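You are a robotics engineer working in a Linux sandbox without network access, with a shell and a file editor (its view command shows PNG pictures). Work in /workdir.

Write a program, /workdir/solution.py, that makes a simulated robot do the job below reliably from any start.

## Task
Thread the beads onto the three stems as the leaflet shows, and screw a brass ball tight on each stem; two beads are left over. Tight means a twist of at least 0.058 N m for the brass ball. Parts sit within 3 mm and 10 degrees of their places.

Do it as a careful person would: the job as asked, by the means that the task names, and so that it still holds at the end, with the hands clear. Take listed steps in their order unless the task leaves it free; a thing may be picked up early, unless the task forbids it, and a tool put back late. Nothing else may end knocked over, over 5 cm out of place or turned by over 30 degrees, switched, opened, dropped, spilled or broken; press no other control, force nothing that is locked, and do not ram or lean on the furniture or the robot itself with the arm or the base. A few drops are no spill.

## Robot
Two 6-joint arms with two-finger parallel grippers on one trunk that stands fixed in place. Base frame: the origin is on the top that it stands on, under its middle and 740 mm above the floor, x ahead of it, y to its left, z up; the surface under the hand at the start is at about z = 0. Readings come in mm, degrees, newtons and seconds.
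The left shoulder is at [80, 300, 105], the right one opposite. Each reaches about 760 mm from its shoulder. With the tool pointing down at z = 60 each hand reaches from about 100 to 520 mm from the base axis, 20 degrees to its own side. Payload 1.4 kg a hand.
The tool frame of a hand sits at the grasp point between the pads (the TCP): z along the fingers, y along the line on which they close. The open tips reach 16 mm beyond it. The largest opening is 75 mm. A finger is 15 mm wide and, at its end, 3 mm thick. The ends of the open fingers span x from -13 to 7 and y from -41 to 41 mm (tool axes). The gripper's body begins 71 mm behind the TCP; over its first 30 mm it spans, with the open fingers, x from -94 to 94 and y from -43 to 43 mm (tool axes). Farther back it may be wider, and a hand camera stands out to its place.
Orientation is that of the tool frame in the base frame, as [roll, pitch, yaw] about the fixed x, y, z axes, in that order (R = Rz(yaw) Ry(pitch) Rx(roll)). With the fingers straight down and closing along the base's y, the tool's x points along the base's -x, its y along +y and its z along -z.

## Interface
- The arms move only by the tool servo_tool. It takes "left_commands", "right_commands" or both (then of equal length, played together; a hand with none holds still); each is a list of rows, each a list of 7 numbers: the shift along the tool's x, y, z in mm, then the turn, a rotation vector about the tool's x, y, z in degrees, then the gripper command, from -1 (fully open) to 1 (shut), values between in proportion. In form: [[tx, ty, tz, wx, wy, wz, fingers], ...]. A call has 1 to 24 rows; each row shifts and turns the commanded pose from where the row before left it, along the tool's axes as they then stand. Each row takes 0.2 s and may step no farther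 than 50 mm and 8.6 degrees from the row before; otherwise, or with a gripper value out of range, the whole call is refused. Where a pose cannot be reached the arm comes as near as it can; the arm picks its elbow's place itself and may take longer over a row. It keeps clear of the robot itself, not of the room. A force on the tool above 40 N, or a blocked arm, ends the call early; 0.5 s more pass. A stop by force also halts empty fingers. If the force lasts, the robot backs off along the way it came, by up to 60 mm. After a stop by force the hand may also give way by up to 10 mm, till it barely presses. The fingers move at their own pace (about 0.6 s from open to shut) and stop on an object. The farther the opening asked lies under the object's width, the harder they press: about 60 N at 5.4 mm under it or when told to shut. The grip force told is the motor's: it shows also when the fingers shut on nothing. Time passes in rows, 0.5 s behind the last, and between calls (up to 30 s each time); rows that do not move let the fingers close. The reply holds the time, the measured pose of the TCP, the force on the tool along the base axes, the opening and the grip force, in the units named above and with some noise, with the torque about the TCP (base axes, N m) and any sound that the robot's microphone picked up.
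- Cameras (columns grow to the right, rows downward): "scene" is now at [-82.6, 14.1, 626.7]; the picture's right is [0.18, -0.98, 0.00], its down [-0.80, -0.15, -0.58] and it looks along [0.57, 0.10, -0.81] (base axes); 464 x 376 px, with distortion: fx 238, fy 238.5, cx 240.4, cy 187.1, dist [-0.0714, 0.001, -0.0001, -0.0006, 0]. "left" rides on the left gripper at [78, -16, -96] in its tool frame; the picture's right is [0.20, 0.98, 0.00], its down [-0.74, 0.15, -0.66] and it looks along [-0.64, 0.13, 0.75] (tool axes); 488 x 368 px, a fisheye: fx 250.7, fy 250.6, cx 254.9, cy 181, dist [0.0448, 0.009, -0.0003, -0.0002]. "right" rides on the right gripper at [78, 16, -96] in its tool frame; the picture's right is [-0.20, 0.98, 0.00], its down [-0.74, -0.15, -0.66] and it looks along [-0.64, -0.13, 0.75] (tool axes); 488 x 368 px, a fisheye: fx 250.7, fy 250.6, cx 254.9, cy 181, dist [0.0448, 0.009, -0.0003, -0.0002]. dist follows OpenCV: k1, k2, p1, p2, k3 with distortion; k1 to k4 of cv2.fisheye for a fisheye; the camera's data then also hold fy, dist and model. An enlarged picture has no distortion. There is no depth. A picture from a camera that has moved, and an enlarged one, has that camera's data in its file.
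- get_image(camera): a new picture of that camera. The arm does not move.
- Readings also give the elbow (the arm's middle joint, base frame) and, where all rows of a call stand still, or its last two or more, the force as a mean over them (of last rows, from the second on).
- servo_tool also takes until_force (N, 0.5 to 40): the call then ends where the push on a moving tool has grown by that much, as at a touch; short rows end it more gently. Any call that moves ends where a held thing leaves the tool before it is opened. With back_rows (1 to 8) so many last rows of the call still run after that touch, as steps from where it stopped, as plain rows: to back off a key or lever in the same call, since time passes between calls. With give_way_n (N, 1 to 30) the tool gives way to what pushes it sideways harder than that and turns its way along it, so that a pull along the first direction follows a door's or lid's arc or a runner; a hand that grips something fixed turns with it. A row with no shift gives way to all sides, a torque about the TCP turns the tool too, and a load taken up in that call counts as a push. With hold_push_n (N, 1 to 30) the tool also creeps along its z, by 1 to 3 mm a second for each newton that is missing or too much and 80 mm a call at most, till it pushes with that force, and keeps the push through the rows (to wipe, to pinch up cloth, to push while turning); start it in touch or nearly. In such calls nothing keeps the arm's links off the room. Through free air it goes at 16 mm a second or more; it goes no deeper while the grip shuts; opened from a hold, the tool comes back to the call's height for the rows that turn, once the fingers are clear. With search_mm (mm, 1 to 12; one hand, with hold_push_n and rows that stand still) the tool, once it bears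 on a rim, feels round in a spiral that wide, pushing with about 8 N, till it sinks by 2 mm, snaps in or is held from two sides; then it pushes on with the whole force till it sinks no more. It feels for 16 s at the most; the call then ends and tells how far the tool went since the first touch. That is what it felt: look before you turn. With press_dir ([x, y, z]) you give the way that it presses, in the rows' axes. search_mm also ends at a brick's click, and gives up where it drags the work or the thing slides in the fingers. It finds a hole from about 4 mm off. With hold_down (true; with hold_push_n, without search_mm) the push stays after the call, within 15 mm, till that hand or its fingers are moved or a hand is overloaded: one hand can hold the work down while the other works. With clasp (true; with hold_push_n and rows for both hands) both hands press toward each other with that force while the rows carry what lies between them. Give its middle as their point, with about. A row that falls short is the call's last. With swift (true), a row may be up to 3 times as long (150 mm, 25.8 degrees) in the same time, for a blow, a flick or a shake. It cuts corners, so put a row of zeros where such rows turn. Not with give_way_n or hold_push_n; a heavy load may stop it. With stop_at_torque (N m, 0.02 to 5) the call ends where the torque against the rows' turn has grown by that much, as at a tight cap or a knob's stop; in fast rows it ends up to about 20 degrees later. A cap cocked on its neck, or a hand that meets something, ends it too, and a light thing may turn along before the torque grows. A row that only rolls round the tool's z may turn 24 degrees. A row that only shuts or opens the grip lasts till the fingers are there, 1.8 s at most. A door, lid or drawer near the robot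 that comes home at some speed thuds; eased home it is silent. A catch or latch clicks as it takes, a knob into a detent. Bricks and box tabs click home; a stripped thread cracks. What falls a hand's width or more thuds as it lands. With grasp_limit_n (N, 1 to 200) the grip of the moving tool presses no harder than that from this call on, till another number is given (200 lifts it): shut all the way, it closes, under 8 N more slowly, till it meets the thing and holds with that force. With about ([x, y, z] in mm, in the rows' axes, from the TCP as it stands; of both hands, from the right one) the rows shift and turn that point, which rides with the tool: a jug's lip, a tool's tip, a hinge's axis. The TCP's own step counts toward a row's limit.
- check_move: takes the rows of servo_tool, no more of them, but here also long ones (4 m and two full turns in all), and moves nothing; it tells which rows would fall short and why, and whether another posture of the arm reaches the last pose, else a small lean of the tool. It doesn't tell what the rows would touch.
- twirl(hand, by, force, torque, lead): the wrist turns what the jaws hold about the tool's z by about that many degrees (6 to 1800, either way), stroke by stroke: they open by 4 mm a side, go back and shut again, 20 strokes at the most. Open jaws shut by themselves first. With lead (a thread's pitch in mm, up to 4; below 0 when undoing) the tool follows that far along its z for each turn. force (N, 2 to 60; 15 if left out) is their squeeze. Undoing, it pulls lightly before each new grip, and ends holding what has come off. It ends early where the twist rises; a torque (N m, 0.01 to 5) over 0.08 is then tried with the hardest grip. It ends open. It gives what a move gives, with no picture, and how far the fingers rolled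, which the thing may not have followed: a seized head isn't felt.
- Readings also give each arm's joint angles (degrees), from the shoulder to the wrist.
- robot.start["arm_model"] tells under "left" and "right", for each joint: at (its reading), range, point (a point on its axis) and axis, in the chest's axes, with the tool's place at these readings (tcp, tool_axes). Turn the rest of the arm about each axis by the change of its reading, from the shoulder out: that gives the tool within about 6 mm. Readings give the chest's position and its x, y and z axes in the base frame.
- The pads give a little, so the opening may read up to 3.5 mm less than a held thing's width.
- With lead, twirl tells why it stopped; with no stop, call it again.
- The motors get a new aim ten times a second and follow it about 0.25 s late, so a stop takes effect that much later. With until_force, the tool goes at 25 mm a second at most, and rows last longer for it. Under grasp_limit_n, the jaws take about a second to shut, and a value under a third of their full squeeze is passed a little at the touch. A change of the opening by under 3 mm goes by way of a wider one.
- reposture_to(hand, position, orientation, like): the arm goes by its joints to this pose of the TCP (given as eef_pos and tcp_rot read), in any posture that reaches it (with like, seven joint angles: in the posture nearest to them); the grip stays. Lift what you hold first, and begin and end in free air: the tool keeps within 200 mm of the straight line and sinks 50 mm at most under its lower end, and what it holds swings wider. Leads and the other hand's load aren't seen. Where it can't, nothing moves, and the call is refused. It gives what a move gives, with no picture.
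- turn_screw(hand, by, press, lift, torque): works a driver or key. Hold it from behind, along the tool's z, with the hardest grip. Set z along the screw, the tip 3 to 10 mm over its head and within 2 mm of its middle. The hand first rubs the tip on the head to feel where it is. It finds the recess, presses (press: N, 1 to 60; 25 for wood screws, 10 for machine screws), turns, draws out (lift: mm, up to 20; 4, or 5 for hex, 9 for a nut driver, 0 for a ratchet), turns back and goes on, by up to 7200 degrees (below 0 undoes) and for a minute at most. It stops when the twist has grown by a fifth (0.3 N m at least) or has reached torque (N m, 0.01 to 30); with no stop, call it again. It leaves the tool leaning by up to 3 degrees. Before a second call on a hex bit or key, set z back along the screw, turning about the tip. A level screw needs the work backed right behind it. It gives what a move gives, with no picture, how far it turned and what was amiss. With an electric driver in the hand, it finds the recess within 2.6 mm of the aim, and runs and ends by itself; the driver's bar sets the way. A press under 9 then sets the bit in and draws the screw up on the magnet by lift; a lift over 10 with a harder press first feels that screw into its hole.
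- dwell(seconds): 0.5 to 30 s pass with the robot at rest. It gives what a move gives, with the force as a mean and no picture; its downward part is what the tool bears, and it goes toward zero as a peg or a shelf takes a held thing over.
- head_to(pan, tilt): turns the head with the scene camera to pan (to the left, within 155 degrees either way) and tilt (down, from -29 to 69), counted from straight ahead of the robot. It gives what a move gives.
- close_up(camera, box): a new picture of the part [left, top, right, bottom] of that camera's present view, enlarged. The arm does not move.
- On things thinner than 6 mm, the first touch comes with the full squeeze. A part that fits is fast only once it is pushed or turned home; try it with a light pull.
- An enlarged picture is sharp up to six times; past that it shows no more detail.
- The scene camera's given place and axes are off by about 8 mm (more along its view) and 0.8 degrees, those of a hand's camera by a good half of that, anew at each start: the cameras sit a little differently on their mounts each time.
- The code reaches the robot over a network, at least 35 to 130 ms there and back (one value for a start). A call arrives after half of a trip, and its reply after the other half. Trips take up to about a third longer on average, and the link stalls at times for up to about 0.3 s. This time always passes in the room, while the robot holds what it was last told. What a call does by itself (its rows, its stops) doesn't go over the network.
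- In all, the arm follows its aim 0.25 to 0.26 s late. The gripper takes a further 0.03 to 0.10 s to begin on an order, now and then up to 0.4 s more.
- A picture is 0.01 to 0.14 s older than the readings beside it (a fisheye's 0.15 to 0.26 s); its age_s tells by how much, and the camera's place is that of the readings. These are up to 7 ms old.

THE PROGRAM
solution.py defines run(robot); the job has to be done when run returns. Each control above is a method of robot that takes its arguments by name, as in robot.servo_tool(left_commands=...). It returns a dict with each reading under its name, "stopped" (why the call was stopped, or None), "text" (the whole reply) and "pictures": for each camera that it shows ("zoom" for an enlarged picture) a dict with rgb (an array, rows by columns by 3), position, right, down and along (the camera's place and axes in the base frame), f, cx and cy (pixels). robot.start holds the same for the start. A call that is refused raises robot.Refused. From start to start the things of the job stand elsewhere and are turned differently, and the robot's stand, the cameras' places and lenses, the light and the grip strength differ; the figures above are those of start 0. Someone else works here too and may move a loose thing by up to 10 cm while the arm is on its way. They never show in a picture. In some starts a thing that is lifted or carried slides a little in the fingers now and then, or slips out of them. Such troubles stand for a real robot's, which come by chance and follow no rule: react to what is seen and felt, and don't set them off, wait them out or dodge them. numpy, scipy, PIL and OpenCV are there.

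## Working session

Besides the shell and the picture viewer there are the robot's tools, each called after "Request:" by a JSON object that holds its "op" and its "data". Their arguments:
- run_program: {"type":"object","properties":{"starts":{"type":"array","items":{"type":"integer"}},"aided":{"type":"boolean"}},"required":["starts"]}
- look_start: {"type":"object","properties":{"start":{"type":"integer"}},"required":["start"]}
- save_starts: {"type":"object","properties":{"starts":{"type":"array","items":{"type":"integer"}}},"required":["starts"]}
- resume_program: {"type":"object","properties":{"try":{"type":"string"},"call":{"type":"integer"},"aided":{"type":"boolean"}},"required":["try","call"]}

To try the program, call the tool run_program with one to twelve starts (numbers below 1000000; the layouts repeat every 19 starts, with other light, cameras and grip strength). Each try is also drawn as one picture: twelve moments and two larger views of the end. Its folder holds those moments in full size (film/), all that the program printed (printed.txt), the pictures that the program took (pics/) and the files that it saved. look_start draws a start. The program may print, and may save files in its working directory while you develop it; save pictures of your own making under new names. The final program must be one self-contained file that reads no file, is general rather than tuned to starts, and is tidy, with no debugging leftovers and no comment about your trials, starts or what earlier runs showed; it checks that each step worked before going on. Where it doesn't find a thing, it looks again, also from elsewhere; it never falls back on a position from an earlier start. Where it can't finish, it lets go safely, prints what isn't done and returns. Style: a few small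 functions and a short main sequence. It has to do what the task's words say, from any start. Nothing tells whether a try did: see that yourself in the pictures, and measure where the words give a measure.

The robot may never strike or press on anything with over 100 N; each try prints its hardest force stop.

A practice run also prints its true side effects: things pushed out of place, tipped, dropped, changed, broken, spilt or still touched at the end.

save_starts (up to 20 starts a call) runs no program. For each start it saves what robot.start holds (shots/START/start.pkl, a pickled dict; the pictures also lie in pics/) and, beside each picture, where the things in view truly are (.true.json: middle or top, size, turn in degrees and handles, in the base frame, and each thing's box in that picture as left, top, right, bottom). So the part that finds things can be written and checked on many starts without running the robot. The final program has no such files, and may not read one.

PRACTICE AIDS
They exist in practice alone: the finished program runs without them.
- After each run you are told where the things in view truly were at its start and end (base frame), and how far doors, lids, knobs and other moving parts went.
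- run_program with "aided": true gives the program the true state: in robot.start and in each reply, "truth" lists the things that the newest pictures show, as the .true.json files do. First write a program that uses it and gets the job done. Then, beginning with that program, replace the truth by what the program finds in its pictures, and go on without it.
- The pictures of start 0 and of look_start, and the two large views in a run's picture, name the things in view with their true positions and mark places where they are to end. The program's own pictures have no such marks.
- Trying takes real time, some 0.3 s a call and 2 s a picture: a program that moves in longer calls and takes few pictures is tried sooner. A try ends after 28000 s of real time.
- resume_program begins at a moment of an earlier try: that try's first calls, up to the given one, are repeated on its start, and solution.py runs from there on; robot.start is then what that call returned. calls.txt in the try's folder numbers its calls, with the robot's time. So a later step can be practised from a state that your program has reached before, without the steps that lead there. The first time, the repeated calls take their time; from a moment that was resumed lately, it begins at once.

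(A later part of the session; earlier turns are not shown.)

```bash
cd /workdir && cat src/a_* src/b_* src/c_*
```

```text
import contextlib
import functools
import itertools
from collections import namedtuple

import cv2
import numpy as np
from numpy.linalg import inv, norm
from scipy.optimize import linear_sum_assignment
from scipy.spatial.distance import cdist
from scipy.spatial.transform import Rotation

X, Y, UP = np.eye(3)


# ---------------------------------------------------------------- geometry

def unit(v):
    return v / np.maximum(norm(v, axis=-1, keepdims=True), 1e-9)


def turn(degrees):
    """Rotation matrices of rotation vectors in degrees."""
    return Rotation.from_rotvec(np.array(degrees, float), degrees=True).as_matrix()


def rotvec(rotation):
    return Rotation.from_matrix(rotation.reshape(-1, 3, 3)).as_rotvec(degrees=True).reshape(rotation.shape[:-1])


def frame(position=(0, 0, 0), rotation=np.eye(3)):
    pose = np.zeros(np.broadcast_shapes(np.shape(position)[:-1], rotation.shape[:-2]) + (4, 4))
    pose[..., :3, :3], pose[..., :3, 3], pose[..., 3, 3] = rotation, position, 1
    return pose


def apply(pose, points):
    return np.asarray(points) @ np.swapaxes(pose[..., :3, :3], -1, -2) + (pose[:3, 3] if pose.ndim == 2 else pose[..., None, :3, 3])


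def shifted(pose, by):
    return frame(by) @ pose


def apart(a, b):
    """The mm and the degrees between poses."""
    steps = inv(a) @ b
    return norm(steps[..., :3, 3], axis=-1), norm(rotvec(steps[..., :3, :3]), axis=-1)


def within(a, b, mm, degrees):
    shift, twist = apart(a, b)
    return (shift < mm) & (twist < degrees)


def angle(a, b):
    return np.degrees(np.arccos(np.clip((unit(a) * unit(b)).sum(-1), -1, 1)))


def swing(a, b):
    """The shortest rotation that takes direction a to direction b."""
    return turn(unit(np.cross(a, b) + 1e-8 * X) * angle(a, b)[..., None])


def lathe(profile, n=48):
    """Points of a solid of revolution about z; profile holds (radius, z) pairs."""
    a = np.linspace(0, 2 * np.pi, n, endpoint=False)
    return np.vstack([np.c_[r * np.cos(a), r * np.sin(a), np.full(n, z)] for r, z in profile])


def arc(radius, height, start=-90, stop=90, n=25, centre=(0, 0)):
    a = np.radians(np.linspace(start, stop, n))
    return np.c_[radius * np.cos(a), height * np.sin(a)] + centre


def grid(*values):
    return np.array(list(itertools.product(*values)), float)


def rounded(corners, radius):
    return (np.asarray(corners, float)[:, None] + lathe(arc(radius, radius, n=7), 12)).reshape(-1, 3)


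def jacobian(function, x, step=1e-3):
    y = function(x)
    return np.column_stack([(function(x + step * e) - y) / step for e in np.eye(len(x))])


# ---------------------------------------------------------------- pictures

def camera_pose(picture):
    axes = np.column_stack([picture["right"], picture["down"], picture["along"]])
    return frame(picture["position"], Rotation.from_matrix(axes).as_matrix())


def project(picture, points):
    """Pixels of points that are given in the camera's frame."""
    x, y, z = np.moveaxis(np.asarray(points, float), -1, 0)
    side = np.maximum(np.hypot(x, y), 1e-9)
    if picture.get("model") == "fisheye":
        a = np.arctan2(side, z)
        scale = a * np.polyval([*picture["dist"][::-1], 1], a * a) / side
    else:
        z = np.maximum(z, 1)
        k1, k2 = picture.get("dist", (0, 0))[:2]
        scale = np.polyval([k2, k1, 1], np.minimum(side / z, 1.6) ** 2) / z
    return np.stack([picture["cx"] + picture["f"] * x * scale,
                     picture["cy"] + picture.get("fy", picture["f"]) * y * scale], -1)


def sample(image, pixels):
    pixels = pixels.astype(np.float32)
    return cv2.remap(image, pixels[..., 0], pixels[..., 1], cv2.INTER_LINEAR, borderMode=cv2.BORDER_REPLICATE)


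def log_colours(picture, blur=0.8):
    return cv2.GaussianBlur(np.log(picture["rgb"].astype(np.float32) + 12), (0, 0), blur)


def cover(picture, solids):
    """Mask of the pixels that these convex solids (points in the camera's frame) take up."""
    mask = np.zeros(picture["rgb"].shape[:2], np.uint8)
    for points in solids:
        cv2.fillConvexPoly(mask, cv2.convexHull(np.clip(project(picture, points), -9000, 9000).astype(np.int32)), 1)
    return mask


def outline(picture, points, pose, hidden, spacing):
    """Visible samples along a convex solid's silhouette: their places on it, pixels and outward normals."""
    pixels = project(picture, apply(pose, points))
    a = cv2.convexHull(pixels.astype(np.float32), returnPoints=False).ravel()
    b = np.roll(a, -1)
    sides = pixels[b] - pixels[a]
    lengths = np.linalg.norm(sides, axis=1)
    ends = np.cumsum(lengths)
    at = np.arange(spacing / 2, ends[-1], max(spacing, ends[-1] / 400))
    k = np.searchsorted(ends, at)
    places = points[b[k]] + ((ends[k] - at) / lengths[k])[:, None] * (points[a[k]] - points[b[k]])
    pixels = project(picture, apply(pose, places))
    column, row = np.round(pixels).astype(int).T
    seen = (column > 2) & (row > 2) & (column < hidden.shape[1] - 3) & (row < hidden.shape[0] - 3)
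    seen[seen] = hidden[row[seen], column[seen]] == 0
    return places[seen], pixels[seen], unit(sides[k] @ [[0, -1], [1, 0]])[seen]


def edge_strength(image, pixels, normals, offsets, step):
    """How clear an edge lies at these offsets along the normals; step(inside, outside) rates two colours."""
    def colours(shift):
        line = pixels[:, None] + normals[:, None] * (offsets + shift)[:, None]
        along = (normals @ [[0, 1], [-1, 0]])[:, None]
        return sum(sample(image, line + s * along) for s in (-2, 0, 2)) / 3
    return step(colours(-0.75), colours(0.75))


def darker(inside, outside):
    return np.maximum((outside - inside).mean(-1), 0)


def differs(inside, outside):
    return np.linalg.norm(outside - inside, axis=-1) * 0.6


def best_guess(strength, offsets, slopes, spread):
    """Annealed random search for the change of state that lays most samples on edges."""
    rng = np.random.default_rng(0)
    mean, rows = np.zeros(len(spread)), np.arange(len(strength))
    for _ in range(8):
        guesses = rng.multivariate_normal(mean, spread, 500, method="eigh")
        moves = guesses @ slopes.T
        width = max(0.25 * np.median(moves.std(0)) / (offsets[1] - offsets[0]), 0.5)
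        soft = cv2.GaussianBlur(strength, (0, 1), width)
        scores = soft[rows, np.clip(np.searchsorted(offsets, moves), 0, len(offsets) - 1)].sum(1)
        best = guesses[np.argsort(-scores)[:40]]
        mean, spread = best.mean(0), 0.8 * np.cov(best.T) + 0.2 * spread
    return mean


def track(picture, solids, place, state, spread, reaches, spacing=5):
    """Fit a state so that the silhouettes of solids lie on the picture's edges.

    solids holds (points, step) pairs; place(state, masks) gives their poses in the camera's frame and,
    with masks, also what hides each. state and spread are the prior's mean and covariance.
    Returns the new state, its covariance and, for each solid, the share of its outline that was found.
    """
    image, start, stiffness = log_colours(picture), state, np.linalg.inv(spread)
    for reach in reaches:
        poses, masks = place(state, True)
        lines = [outline(picture, s[0], p, m, spacing) for s, p, m in zip(solids, poses, masks)]
        owner = np.concatenate([np.full(len(line[0]), i) for i, line in enumerate(lines)])
        if len(owner) < 10:
            return start, spread, np.zeros(len(solids))
        pixels, normals = (np.vstack([line[k] for line in lines]) for k in (1, 2))
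        offsets = np.arange(-reach, reach + 0.01, 0.25 if reach < 10 else 0.5)
        strength = np.vstack([edge_strength(image, *line[1:], offsets, s[1]) for s, line in zip(solids, lines) if len(line[0])])

        def moves(x):
            now = np.vstack([project(picture, apply(p, line[0])) for p, line in zip(place(x, False), lines)])
            return ((now - pixels) * normals).sum(1)
        slopes = jacobian(moves, state)
        if reach > 4:
            limit = np.linalg.inv(stiffness + slopes.T @ slopes / len(slopes) * (3 / reach) ** 2)
            state = state + best_guess(np.float32(strength / (strength + 0.08)), offsets, slopes, limit)
            continue
        peak = np.clip(strength.argmax(1), 1, len(offsets) - 2)
        before, top, after = (strength[np.arange(len(peak)), peak + k] for k in (-1, 0, 1))
        found = offsets[peak] + 0.125 * np.clip((after - before) / np.maximum(2 * top - before - after, 1e-6), -1, 1)
        trust = (top >= np.maximum(before, after)) * np.minimum(top / 0.06, 1) ** 2
        change = np.zeros(len(state))
        for _ in range(6):
            misfit = found - slopes @ change
            weights = trust / (1 + (misfit / (0.25 * reach)) ** 2)
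            information = stiffness + slopes.T * weights @ slopes
            change = np.linalg.solve(information, slopes.T @ (weights * found) - stiffness @ (state - start))
        state = state + change
    good = (np.abs(misfit) < 1.2) * (trust > 0.1)
    if DEBUG is not None: DEBUG[:] = [pixels + normals * (slopes @ change)[:, None], good]  #DEV
    return state, np.linalg.inv(information), np.array([good[owner == i].mean() if (owner == i).sum() > 20 else np.nan for i in range(len(solids))])
DEBUG = []  #DEV



# ---------------------------------------------------------------- arms

BAND = np.array([0.36, 0, 0.96, 0.85, 0.68, 0.67])  # degrees by which friction makes each joint trail its aim
BAND_BY_REACH, SAG_BY_REACH = np.array([[0, 1.02, 0, 0, 0, 0], [0, 0.14, 0.18, 0, 0, 0]]) / 300  # the same for each mm of reach
JOINTS = [0, 1, 3, 4, 5, 6]
LEAST_BEND = 25  # degrees; with a straighter elbow the robot falls short and misjudges forces
OFFSETS, PLAY, FOOT, MOUNT_SHIFT, MOUNT_TURN = slice(0, 6), slice(6, 12), slice(12, 15), slice(15, 18), slice(18, 21)
ERROR_SIGMAS = np.r_[[2.0] * 6, [0.15] * 6, 8, 8, 1.5, [4.0] * 3, [0.5] * 3]
ERROR_DRIFT = np.r_[0.05, [0] * 11, 0.3, 0.3, [0] * 7]  # from one look at the base to the next


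def leaning(yaw, lean):
    """Tool orientations whose fingers lean from straight down toward the heading yaw, the camera beneath them."""
    return turn(np.multiply.outer(yaw, UP)) @ turn(np.multiply.outer(180 - np.asarray(lean), Y))


class Arm:
    """One arm: its kinematics, the errors of its readings as learnt from its camera, and its moves."""

    def __init__(self, robot, side):
        self.robot, self.side = robot, side
        model, chest = robot.start["arm_model"][side], np.array(robot.start["chest position"])
        self.zero, self.limits, axes, points = (np.array(model[k], float)[JOINTS] for k in ("at", "range", "axis", "point"))
        self.axes, self.points = unit(axes), points + chest
        self.limits[2, 0] = LEAST_BEND
        self.twists = np.zeros((6, 4, 4))
        self.twists[:, :3, :3] = np.cross(np.eye(3), self.axes[:, None])
        self.twists[:, :3, 3] = np.cross(self.points, self.axes)
        self.tool_at_zero = frame(model["tcp"] + chest, turn(rotvec(np.transpose(model["tool_axes"]))))
        self.read(robot.start)
        self.aim, self.grip, self.held = self.q, -1.0, None
        self.shunned = []  # tool poses that led to a setback
        self.lens = robot.start["pictures"][side]
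        self.nominal_mount = inv(self.forward(self.q)) @ camera_pose(self.lens)
        self.errors, self.spread = np.zeros(len(ERROR_SIGMAS)), np.diag(ERROR_SIGMAS ** 2)

    def links(self, q):
        a = np.radians(q - self.zero)[..., None, None]
        steps = np.eye(4) + np.sin(a) * self.twists + (1 - np.cos(a)) * (self.twists @ self.twists)
        return np.stack(list(itertools.accumulate(np.moveaxis(steps, -3, 0), np.matmul)), -3)

    def forward(self, q):
        return self.links(q)[..., -1, :, :] @ self.tool_at_zero

    def slopes(self, q):
        """The tool's shift in mm and turn in degrees for one degree of each joint."""
        links = self.links(q)
        axes = (links[..., :3, :3] @ self.axes[:, :, None])[..., 0]
        points = (links[..., :3, :3] @ self.points[:, :, None])[..., 0] + links[..., :3, 3]
        arms = (links[..., -1:, :, :] @ self.tool_at_zero)[..., :3, 3] - points
        return np.swapaxes(np.concatenate([np.radians(np.cross(axes, arms)), axes], -1), -1, -2)

    def inverse(self, poses, q, rounds=20):
        """Joints near q for tool poses, and whether they reach them."""
        weights = np.r_[1, 1, 1, 3, 3, 3]
        for _ in range(rounds):
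            now, slopes = self.forward(q), self.slopes(q) * weights[:, None]
            miss = weights * np.concatenate([(poses - now)[..., :3, 3], rotvec((poses @ inv(now))[..., :3, :3])], -1)
            across = np.swapaxes(slopes, -1, -2)
            step = np.linalg.solve(across @ slopes + 0.01 * np.eye(6), across @ miss[..., None])[..., 0]
            q = q + step / np.maximum(np.abs(step).max(-1, keepdims=True) / 25, 1)
            if np.abs(miss).max() < 0.01:
                break
        return q, np.abs(miss).max(-1) < 0.1

    def tool(self, q=None, errors=None):
        """Where the tool truly is, as far as the errors are known."""
        q, errors = self.q if q is None else q, self.errors if errors is None else errors
        return shifted(self.forward(q + errors[OFFSETS] + errors[PLAY]), errors[FOOT])

    def mount(self, errors=None):
        errors = self.errors if errors is None else errors
        return self.nominal_mount @ frame(errors[MOUNT_SHIFT], turn(errors[MOUNT_TURN]))

    def camera(self, errors=None):
        return self.tool(errors=errors) @ self.mount(errors)

    def joints_for(self, poses, near=None):
        """Joint readings at which the tool truly has these poses, and their margin to the joints' limits."""
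        offsets = self.errors[OFFSETS] + self.errors[PLAY]
        if near is None:
            way = poses[..., :3, 3] - 100 * poses[..., :3, 2] - self.points[0]
            near = np.array([0, 25, 75, 50, 90, 0]) + np.multiply.outer(np.degrees(np.arctan2(way[..., 1], way[..., 0])) * self.axes[0, 2], np.eye(6)[0])
        q, reached = self.inverse(shifted(poses, -self.errors[FOOT]), near + offsets)
        q = q - offsets
        return q, np.where(reached, np.minimum(q - self.limits[:, 0], self.limits[:, 1] - q).min(-1), -99)

    def limbs(self):
        """Convex solids around the upper arm, the forearm and the hand."""
        joints = [apply(link, point) for link, point in zip(self.links(self.q), self.points)] + [self.tool()[:3, 3]]
        return [rounded(joints[first:last], radius) for first, last, radius in ((0, 2, 50), (1, 3, 50), (2, 4, 55), (3, 7, 75))]

    def read(self, reply):
        q = np.array(reply[self.side + "_joint angles"])[JOINTS]
        self.q = q + np.linalg.pinv(self.slopes(q)[:3]) @ (reply[self.side + "_eef_pos"] - self.forward(q)[:3, 3])
        self.width, self.force = reply[self.side + "_width"], np.array(reply[self.side + "_ft_force"])
        self.reply = reply  #DEV

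    def rows(self, aims):
        """Rows through these joint aims, rounded as the robot takes them, and the commanded pose in which they end."""
        pose, rows = self.forward(self.aim), []
        for goal in self.forward(np.array(aims)):
            step = inv(pose) @ goal
            rows.append([*step[:3, 3].round(1), *rotvec(step[:3, :3]).round(2), self.grip])
            pose = pose @ frame(rows[-1][:3], turn(rows[-1][3:6]))
        return np.array(rows), pose

    def can_follow(self, waypoints):
        """Whether the robot can go through these joint waypoints without meeting itself."""
        steps = np.diff([self.q, *waypoints], axis=0)
        goals = [q + self.lead(q, np.clip(step / 0.2, -1, 1)) for q, step in zip(waypoints, steps)]
        counts = (24 - len(goals)) * norm(steps, axis=1) // norm(steps, axis=1).sum() + 1
        aims = np.vstack([np.linspace(a, b, int(n) + 1)[1:] for a, b, n in zip([self.aim, *goals], goals, counts)])
        text = self.robot.check_move(**{self.side + "_commands": self.rows(aims)[0].tolist()})["text"]
        if "every row" not in text: print("   check_move", text[:200])  #DEV
        return "fall short" not in text

    def shuns(self, tool):
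        return any(within(tool, other, 15, 13) for other in self.shunned)

    def aim_here(self):
        """Make the robot's commanded pose the present one."""
        pose, like = self.forward(self.q), np.insert(self.q, 2, 0).tolist()
        orientation = Rotation.from_matrix(pose[:3, :3]).as_euler("xyz", degrees=True).tolist()
        with contextlib.suppress(self.robot.Refused):
            reply = self.robot.reposture_to(hand=self.side, position=pose[:3, 3].tolist(), orientation=orientation, like=like)
            self.aim = self.q
            self.read(reply)

    def send(self, aims, **options):
        """Play one row for each set of joint aims; returns why the robot stopped early, if it did."""
        rows, end = self.rows(aims)
        for first in range(0, len(rows), 24):
            reply = self.robot.servo_tool(**{self.side + "_commands": rows[first:first + 24].tolist()}, **options)
            self.read(reply)
            if reply["stopped"] or "out of reach" in reply["text"]:
                print("   stopped:", reply["stopped"] or [l[50:200] for l in reply["text"].splitlines() if "out of reach" in l])  #DEV
                self.aim = self.q
                self.aim_here()
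                return reply["stopped"]
        self.aim = self.inverse(end, aims[-1])[0]

    def reach(self, tools):
        return norm((tools @ [0, 0, -100, 1])[..., :2] - self.points[0, :2], axis=-1)

    def outward(self, tools):
        return unit(((tools @ [0, 0, -100, 1])[..., :3] - self.points[0]) * [1, 1, 0])

    def lead(self, q, way):
        """How far the aims must lie ahead of the joints at q to move them this way (from -1 to 1)."""
        reach = self.reach(self.forward(q))
        return (BAND + reach * BAND_BY_REACH) * way - reach * SAG_BY_REACH

    def creep(self, step):
        """A small step of the joints; a joint that already pulls that way keeps its lead, which is just enough."""
        lag, lead = self.aim - self.q, self.lead(self.q, np.sign(step))
        lead = np.where(lag * np.sign(step) > 0.7 * np.abs(lead), lag, 0.85 * lead)
        return self.send(self.within_steps([np.where(np.abs(step) > 0.05, self.q + step + lead, self.aim)] * 4))

    def follow(self, waypoints, pace=40, rest=1, **options):
        """Go through joint waypoints at pace mm a row, each joint's aim leading by its friction band."""
        last, aims = self.q, []
        for goal in waypoints:
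            fine = self.forward(np.linspace(last, goal, 21))
            rows = 20 * (np.max(apart(fine[:-1], fine[1:]), axis=1) / [pace, 7]).max()
            lead = self.lead(goal, np.clip((goal - last) * len(waypoints) / 0.2, -1, 1))
            aims += list(np.linspace(last, goal, int(rows) + 2)[1:] + lead)
            last = goal
        return self.send(self.within_steps(aims + aims[-1:] * rest), **options)

    def within_steps(self, aims):
        """The same aims, with one put between any two that lie too far apart for a row."""
        rows = self.rows(aims)[0]
        parts = np.maximum(norm(rows[:, :3], axis=1) / 48, norm(rows[:, 3:6], axis=1) / 8.3).astype(int) + 1
        return [q for a, b, n in zip([self.aim, *aims], aims, parts) for q in np.linspace(a, b, n + 1)[1:]]

    def set_width(self, width, **options):
        self.grip = float(np.clip(1 - width / 37.5, -1, 1))
        return self.send([self.aim], **options)
```

```bash
cd /workdir && cat src/d_* src/e_*
```

```text
# ---------------------------------------------------------------- what the cameras look for

STEM_TIPS = np.array([[0, 56, 133.5], [0, 0, 146], [0, -56, 116.5]])  # left, middle, right; in the base's frame
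BOARD_TOP, BASE_TOP = 12, 36
LEVELS = np.array([BASE_TOP, BOARD_TOP, 0])
SLAB = rounded(grid((-35.1, 35.1), (-87.6, 87.6), (BOARD_TOP + 2.4, BASE_TOP - 2.4)), 2.4)
RODS = [lathe([(1.9, BASE_TOP), (1.9, z - 1.5), (0.6, z)], 16) + [x, y, 0] for x, y, z in STEM_TIPS]


def fingertips(width):
    """The last 26 mm of both fingers, in the tool's frame."""
    corners = [(7, 0.2, 16), (7, 3.1, 16), (-4.2, 0.2, 16), (-4.2, 3.8, 16), (7, 0.2, 0), (-19.3, 0.2, 0),
               (7, 0.7, -10), (7, 7.8, -10), (-28.8, 0.7, -10), (-28.8, 8.5, -10)]
    return [(np.array(corners) + width / 2 * Y) * [1, side, 1] for side in (-1, 1)]


def finger_roots(width):
    corners = np.vstack([grid((9, -32), (-2, 9), [-7]), grid((9, -95), (-2, 30), [-70])])
    return [(corners + width / 2 * Y) * [1, side, 1] for side in (-1, 1)]


def close_up(robot, camera, lens, points):
    """An enlarged picture of points that are given in the camera's frame."""
    pixels = project(lens, points)
    size = lens["rgb"].shape[1::-1]
    low, high = np.clip(pixels.min(0), 0, np.subtract(size, 30)), np.clip(pixels.max(0), 30, size)
    return robot.close_up(camera=camera, box=[int(v) for v in (*low, *high)])["pictures"]["zoom"]


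def hand_picture(arm, points, margin):
    """An enlarged picture of points in the room."""
    return close_up(arm.robot, arm.side, arm.lens, apply(inv(arm.camera()), rounded(points, margin)))


def finger_mask(arm, picture, tips=True):
    solids = finger_roots(arm.width) + (fingertips(arm.width) if tips else [])
    return cv2.dilate(cover(picture, [apply(inv(arm.mount()), s) for s in solids]), np.ones((7, 7)))


def calibrate_mount(arm):
    """Learn how the hand's camera sits on the gripper from the fingertips' outlines."""
    picture = hand_picture(arm, apply(arm.tool(), grid([0], (-arm.width / 2, arm.width / 2), [8])), 14)

    def place(errors, masks):
        poses = [inv(arm.mount(errors))] * 2
        return (poses, [cover(picture, [apply(poses[0], s) for s in finger_roots(arm.width)])] * 2) if masks else poses
    errors, spread, found = track(picture, [(s, darker) for s in fingertips(arm.width)], place, arm.errors, arm.spread, (70, 25, 8, 3, 2))
    show(picture, "mount", found, errors[15:])  #DEV
    if found.min() > 0.5:
        spread[MOUNT_SHIFT, MOUNT_SHIFT] += 0.4 ** 2 * np.eye(3)
        arm.errors, arm.spread = errors, spread
    return found.min() > 0.5


def calibrate_on_base(arm, base, reaches=(20, 8, 3, 2), hiding=()):
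    """Learn the errors of the arm's readings from the outline of the base and its stems."""
    picture = hand_picture(arm, apply(base, np.vstack([SLAB[::84], STEM_TIPS])), 10 + reaches[0] / 2)
    hidden = finger_mask(arm, picture) | cover(picture, [apply(inv(arm.camera()), points) for points in hiding])
    errors, spread = arm.errors.copy(), arm.spread + np.diag(ERROR_DRIFT ** 2)
    errors[PLAY] = spread[PLAY] = spread[:, PLAY] = 0
    spread[PLAY, PLAY] = np.diag(ERROR_SIGMAS[PLAY] ** 2)

    def place(errors, masks):
        poses = [inv(arm.camera(errors)) @ base] * 4
        return (poses, [hidden] * 4) if masks else poses
    errors, spread, found = track(picture, [(SLAB, darker)] + [(rod, differs) for rod in RODS], place, errors, spread, reaches)
    show(picture, "base", found, arm.tool(errors=errors)[:3, 3] - arm.tool()[:3, 3])  #DEV
    fits = found[0] > (0.45 if (found[1:] > 0.6).any() else 0.7) and not (found[1:] < 0.25).any()
    if fits:
        arm.errors, arm.spread = errors, spread
    return fits
SHOWN = []  #DEV
def show(picture, tag, *values):  #DEV
    import os; os.makedirs("fits", exist_ok=True); im = picture["rgb"][..., ::-1].copy()  #DEV
    for u, g in zip(*DEBUG): cv2.circle(im, tuple(np.round(u * 16).astype(int)), 12, (0, 255, 0) if g else (0, 0, 255), -1, cv2.LINE_AA, 4)  #DEV
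    DEBUG.clear(); SHOWN.append(tag); cv2.imwrite(f"fits/{len(SHOWN):03d}_{tag.replace(' ', '_')}.jpg", im); print("   fit", len(SHOWN), tag, *values)  #DEV


# ---------------------------------------------------------------- beads and balls

def bulge(radius, height, face, n=11):
    """Profile of a bead whose side is an ellipse's arc that ends in two flat faces of radius face."""
    reach = np.degrees(np.arccos(face / radius))
    return arc(radius, height / 2 / np.sin(np.radians(reach)), -reach, reach, n)


FACES = {"disc": 8.9, "round": 5.75, "barrel": 6.2, "double-cone": 5.5}  # radii of the flat ends
SOLIDS = {  # convex solids about the point to grip, z along the hole
    "disc": [lathe(bulge(12.3, 10.9, FACES["disc"]))],
    "round": [lathe(bulge(10.3, 17.4, FACES["round"], 15))],
    "barrel": [lathe(bulge(7.95, 24.9, FACES["barrel"], 7))],
    "double-cone": [lathe([(FACES["double-cone"], -9.4), (10.9, -2.6), (10.9, 2.6), (FACES["double-cone"], 9.4)])],
    "cube": [rounded(grid(*[(-6.7, 6.7)] * 3), 1.2)],
    "ball": [lathe(arc(8.9, 8.9, n=19)), lathe([(6.8, -15.9), (6.8, -8.8)])],
}
POINTS = {shape: np.vstack(solids) for shape, solids in SOLIDS.items()}
BOTTOM, TOP = ({shape: side * (side * points[:, 2]).max() for shape, points in POINTS.items()} for side in (-1, 1))
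WIDTHS = {shape: 2 * points[:, 0].max() for shape, points in POINTS.items()}
THREADED = {"disc": 12, "round": 14, "barrel": 16, "double-cone": 14, "cube": 14, "ball": 4}  # mm of stem inside a part when it is let go
BALL = ("brass", "ball")
STACKS = [  # the leaflet's beads for the left, middle and right stem, from the bottom up
    [("orange", "disc"), ("teal", "round"), ("yellow", "barrel"), ("white", "round"), ("red", "double-cone")],
    [("blue", "barrel"), ("white", "cube"), ("red", "round"), ("teal", "barrel"), ("yellow", "double-cone")],
    [("teal", "disc"), ("blue", "cube"), ("yellow", "round"), ("white", "disc"), ("orange", "round")],
]
KIT = sum(STACKS, []) + [BALL] * 3 + [("teal", "double-cone"), ("red", "barrel")]


def rings(shape):
    """The circles on a part's ends, each with the least cosine at which its end must face the eye for it to show."""
    top = -BOTTOM[shape]
    if shape == "ball":
        return [(lathe([(radius, -top)]), 0.2) for radius in (6.8, 2)]
    circles = ([(FACES[shape], top, 0.12)] if shape in FACES else []) + [(3.6, top, 0.15), (2.6, top - 1, 0.55)]
    return [(lathe([(radius, side * height)]), least) for side in (-1, 1) for radius, height, least in circles]


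RINGS = {shape: rings(shape) for shape in SOLIDS}


def may_look(kind, colour):
    """Whether a part may show this colour; brass mirrors yellow or orange."""
    return kind[0] == colour or kind == BALL and colour in ("yellow", "orange")


class Thing:
    def __init__(self, kind, pose, score=0):
        self.kind, self.shape, self.pose, self.score = kind, kind[1], pose, score

    @property
    def centre(self):
        return self.pose[:3, 3]

    def seen_from(self, pose):
        return Thing(self.kind, inv(pose) @ self.pose)

    def extent(self, way):
        return (POINTS[self.shape] @ self.pose[:3, :3].T @ way).max()

    def girth(self):
        """Its radius as seen from above."""
        return norm(POINTS[self.shape] @ self.pose[:2, :3].T, axis=1).max()

    def span(self, way):
        """The opening at which fingers that close this way hold it."""
        return TOP[self.shape] - BOTTOM[self.shape] if abs(self.pose[:3, 2] @ way) > 0.9 else WIDTHS[self.shape]

    def settle(self, levels):
        """Rest it on the nearest of these levels, and straighten it if it was seen nearly on end or on its side."""
        up = self.pose[2, :3]
        leanings = np.abs(up) if self.shape == "cube" else np.r_[norm(up[:2]), norm(up[:2]), abs(up[2]) + (self.shape == "ball")]
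        self.pose = self.pose @ frame(rotation=swing(up * (leanings > 0.2), up))
        self.pose = shifted(self.pose, min(np.array(levels) + self.extent(-UP) - self.centre[2], key=abs) * UP)


def resting_turns(shape):
    """Orientations in which a thing may lie: the upright one first, and any first part of the rest evenly spread."""
    if shape == "cube":
        return np.array([turn(yaw * UP) @ turn(90 * side) for side in (0 * X, X, Y) for yaw in range(0, 90, 6)])
    height, around = (np.arange(400 if shape == "ball" else 900)[:, None] * [0.7548777, 0.5698403] % 1).T
    tilts = np.degrees(np.arccos(1 - height))
    if shape == "ball":  # on its collar, on its side, or with the collar raised
        tilts = np.maximum(np.degrees(np.arccos(0.5 - 1.5 * height)), 83) * (height > 0)
    return turn(np.outer(360 * around, UP)) @ turn(np.outer(tilts, Y))


RESTING = {shape: resting_turns(shape) for shape in SOLIDS}


def in_line(eye, place, height):
    """The point at a height that is in line with a place as seen from eye."""
    return eye + (place - eye) * (height - eye[2]) / (place - eye)[..., 2:]


def resting_poses(shape, eye, place, level):
    """Poses in which a thing may rest on a level, in line with a place as seen from eye."""
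    return frame(in_line(eye, place, level - (POINTS[shape] @ RESTING[shape][:, 2].T).min(0)[:, None]), RESTING[shape])


def colour_masks(picture, scale):
    """For each colour, the pixels that show it; scale is in pixels a mm."""
    red, green, blue = np.moveaxis(log_colours(picture, max(0.7, 0.2 * scale)), -1, 0)
    u, v = red - green, blue - green
    around = cv2.medianBlur(np.ascontiguousarray(picture["rgb"][..., 2]), min(int(55 * scale), 254) | 1)
    warm = u > 0.42 - 0.1 * np.minimum(v + 0.5, 0)
    return {"blue": v > 0.28, "teal": (u < -0.2) & (v <= 0.28), "red": warm & (v > -0.45 * u), "orange": warm & (v <= -0.45 * u),
            "yellow": ~warm & (v < -0.6), "white": (blue > np.log(around + 12.0) + 0.2) & (np.hypot(u, v + 0.05) < 0.27)}


def patches(mask, scale):
    """Middles of the bead-sized patches in a mask; holes and highlights are filled, but a mere fringe is no patch."""
    filled = cv2.morphologyEx(np.uint8(mask), cv2.MORPH_CLOSE, np.ones((int(1.5 * scale) | 1,) * 2))
    cv2.drawContours(filled, cv2.findContours(filled, cv2.RETR_EXTERNAL, cv2.CHAIN_APPROX_NONE)[0], -1, 1, -1)
    depth = cv2.distanceTransform(np.pad(filled, 1), cv2.DIST_L2, 5)[1:-1, 1:-1]
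    while depth.max() > 4 * scale:
        middle, radius = np.array(np.unravel_index(depth.argmax(), depth.shape)[::-1]), depth.max()
        cv2.circle(depth, middle, int(radius + 9 * scale), 0, -1)
        if mask[cv2.circle(np.zeros_like(filled), middle, int(0.8 * radius), 1, -1) > 0].mean() > 0.3:
            yield middle


def ray(picture, pixels):
    """Directions, in the camera's frame and of unit depth, of an enlarged picture's pixels."""
    pixels = np.asarray(pixels, float)
    return np.concatenate([(pixels - [picture["cx"], picture["cy"]]) / picture["f"], np.ones_like(pixels[..., :1])], -1)


def on_plane(picture, camera, pixels, height):
    return in_line(camera[:3, 3], apply(camera, ray(picture, pixels)), height)


def features(shape, pose):
    """The outlines that a thing shows in this pose in the camera's frame, its silhouette first."""
    eye = inv(pose)[:3, 3]
    return SOLIDS[shape] + [ring for ring, least in RINGS[shape] if unit(eye - ring[0] * UP)[2] * np.sign(ring[0, 2]) > least]


def masks_for(picture, shape, pose, hidden, count):
    """What hides each outline; of the ball's sphere and collar, the nearer one also hides the other."""
    masks, far = [hidden] * count, int(count == 2)
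    if shape == "ball":
        masks[far] = hidden | cover(picture, [apply(pose, SOLIDS[shape][1 - far])])
    return masks


def edge_maps(picture, blur):
    """For each of twelve directions, how well each pixel fits an edge across it: below 0 where there is none."""
    slopes = np.stack(np.gradient(log_colours(picture, blur), axis=(1, 0)), -1)
    strength = np.moveaxis(norm(slopes @ np.float32(arc(1, 1, 0, 165, 12).T), axis=2), -1, 0) * blur
    shading = np.array([cv2.GaussianBlur(s, (0, 0), 3 * blur) for s in strength])
    strength = np.maximum(strength - np.maximum(np.roll(strength, 6, axis=0), shading), 0)
    return 1.25 * strength / (strength + 0.025) - 0.35


def edge_samples(picture, hidden, shape, pose):
    """Directions, rows and columns in the edge maps along a thing's outlines; a line that two outlines share counts once."""
    scale, outlines, kept = picture["f"] / pose[2, 3], features(shape, pose), np.empty((0, 4))
    for points, mask in zip(outlines, masks_for(picture, shape, pose, hidden, len(outlines))):
        line = np.hstack(outline(picture, points, pose, mask, scale / (1 + (np.ptp(points, axis=0).max() < 8)))[1:])
        kept = np.vstack([kept, line[(cdist(line[:, :2], kept[:, :2]) > 0.6 * scale).all(1)]])
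    columns, rows = np.round(kept[:, :2]).astype(int).T
    return np.round(np.degrees(np.arctan2(kept[:, 3], kept[:, 2])) / 15).astype(int) % 12, rows, columns


def slide(picture, windows, hidden, shape, pose, spread):
    """Slide a thing's outlines over the edge maps as the spread of its place allows; returns the best score and pose."""
    slopes = picture["f"] / pose[2, 3] * np.c_[np.eye(2), -pose[:2, 3] / pose[2, 3]]
    steps = 2 * (np.indices(windows.shape[-2:]).reshape(2, -1)[::-1] - windows.shape[-1] // 2)
    pulls = inv(slopes @ spread[:3, :3] @ slopes.T) @ steps
    scores = windows[edge_samples(picture, hidden, shape, pose)].sum(0).ravel() - (steps * pulls).sum(0) / 2
    return scores.max(), shifted(pose, spread[:3, :3] @ slopes.T @ pulls[:, scores.argmax()])


def refine(picture, hidden, shape, pose, spread):
    """Fit a thing's pose in the camera's frame to the picture's edges, which glossy rims shift alike over long stretches."""
    solids = [(points, differs) for points in features(shape, pose)]

    def place(state, masks):
        now = frame(pose[:3, 3] + state[:3], turn(state[3:]) @ pose[:3, :3])
        return ([now] * len(solids), masks_for(picture, shape, now, hidden, len(solids))) if masks else [now] * len(solids)
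    return place(track(picture, solids, place, np.zeros(6), spread / 50, (4, 3, 2), 4)[0], False)[0]


def recognise(picture, camera, hidden, guesses, sigmas, faith, enough):
    """What the thing in a picture may be, likeliest first, each with a score of about the mm of outline found.

    guesses holds for each kind the poses that it may roughly have; all are tried only if the first ones don't score enough.
    The very first has the expected tilt, which adds faith to the score.
    sigmas tells how far the thing may lie from the best of them, in mm along and in degrees about each axis.
    """
    axes = np.kron(np.eye(2), camera[:3, :3].T)
    spread = axes * np.square(sigmas) @ axes.T
    scale = picture["f"] / (inv(camera) @ next(iter(guesses.values()))[0])[2, 3]
    reach, maps = 2 * int(3.5 * scale), edge_maps(picture, max(0.7, 0.2 * scale))
    windows = np.pad(maps, [(0, 0), (reach, reach), (reach, reach)])
    windows = np.lib.stride_tricks.sliding_window_view(windows, (2 * reach + 1,) * 2, axis=(1, 2))[..., ::2, ::2]

    def best_fit(kind, poses):
        shape = kind[1]
        tried = [slide(picture, windows, hidden, shape, pose, spread) for pose in poses]
        starts = [(tried[0][1], 0.003), (tried[0][1], 1)] + [(pose, 1) for _, pose in sorted(tried[1:], key=lambda t: -t[0])[:5]]
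        fits = np.array([refine(picture, hidden, shape, slide(picture, windows, hidden, shape, pose, spread)[1], spread * np.repeat([1, ease], 3))
                         for pose, ease in starts])
        scores = [maps[edge_samples(picture, hidden, shape, pose)].sum() for pose in fits]
        scores += faith * np.exp(-100 * (1 - (fits[:, :3, 2] @ poses[0, :3, 2]) ** 2))
        return Thing(kind, camera @ fits[scores.argmax()], scores.max())
    for count in (150, None):
        things = sorted((best_fit(kind, inv(camera) @ poses[:count]) for kind, poses in guesses.items()), key=lambda thing: -thing.score)
        if things[0].score >= enough:
            break
    return things
```

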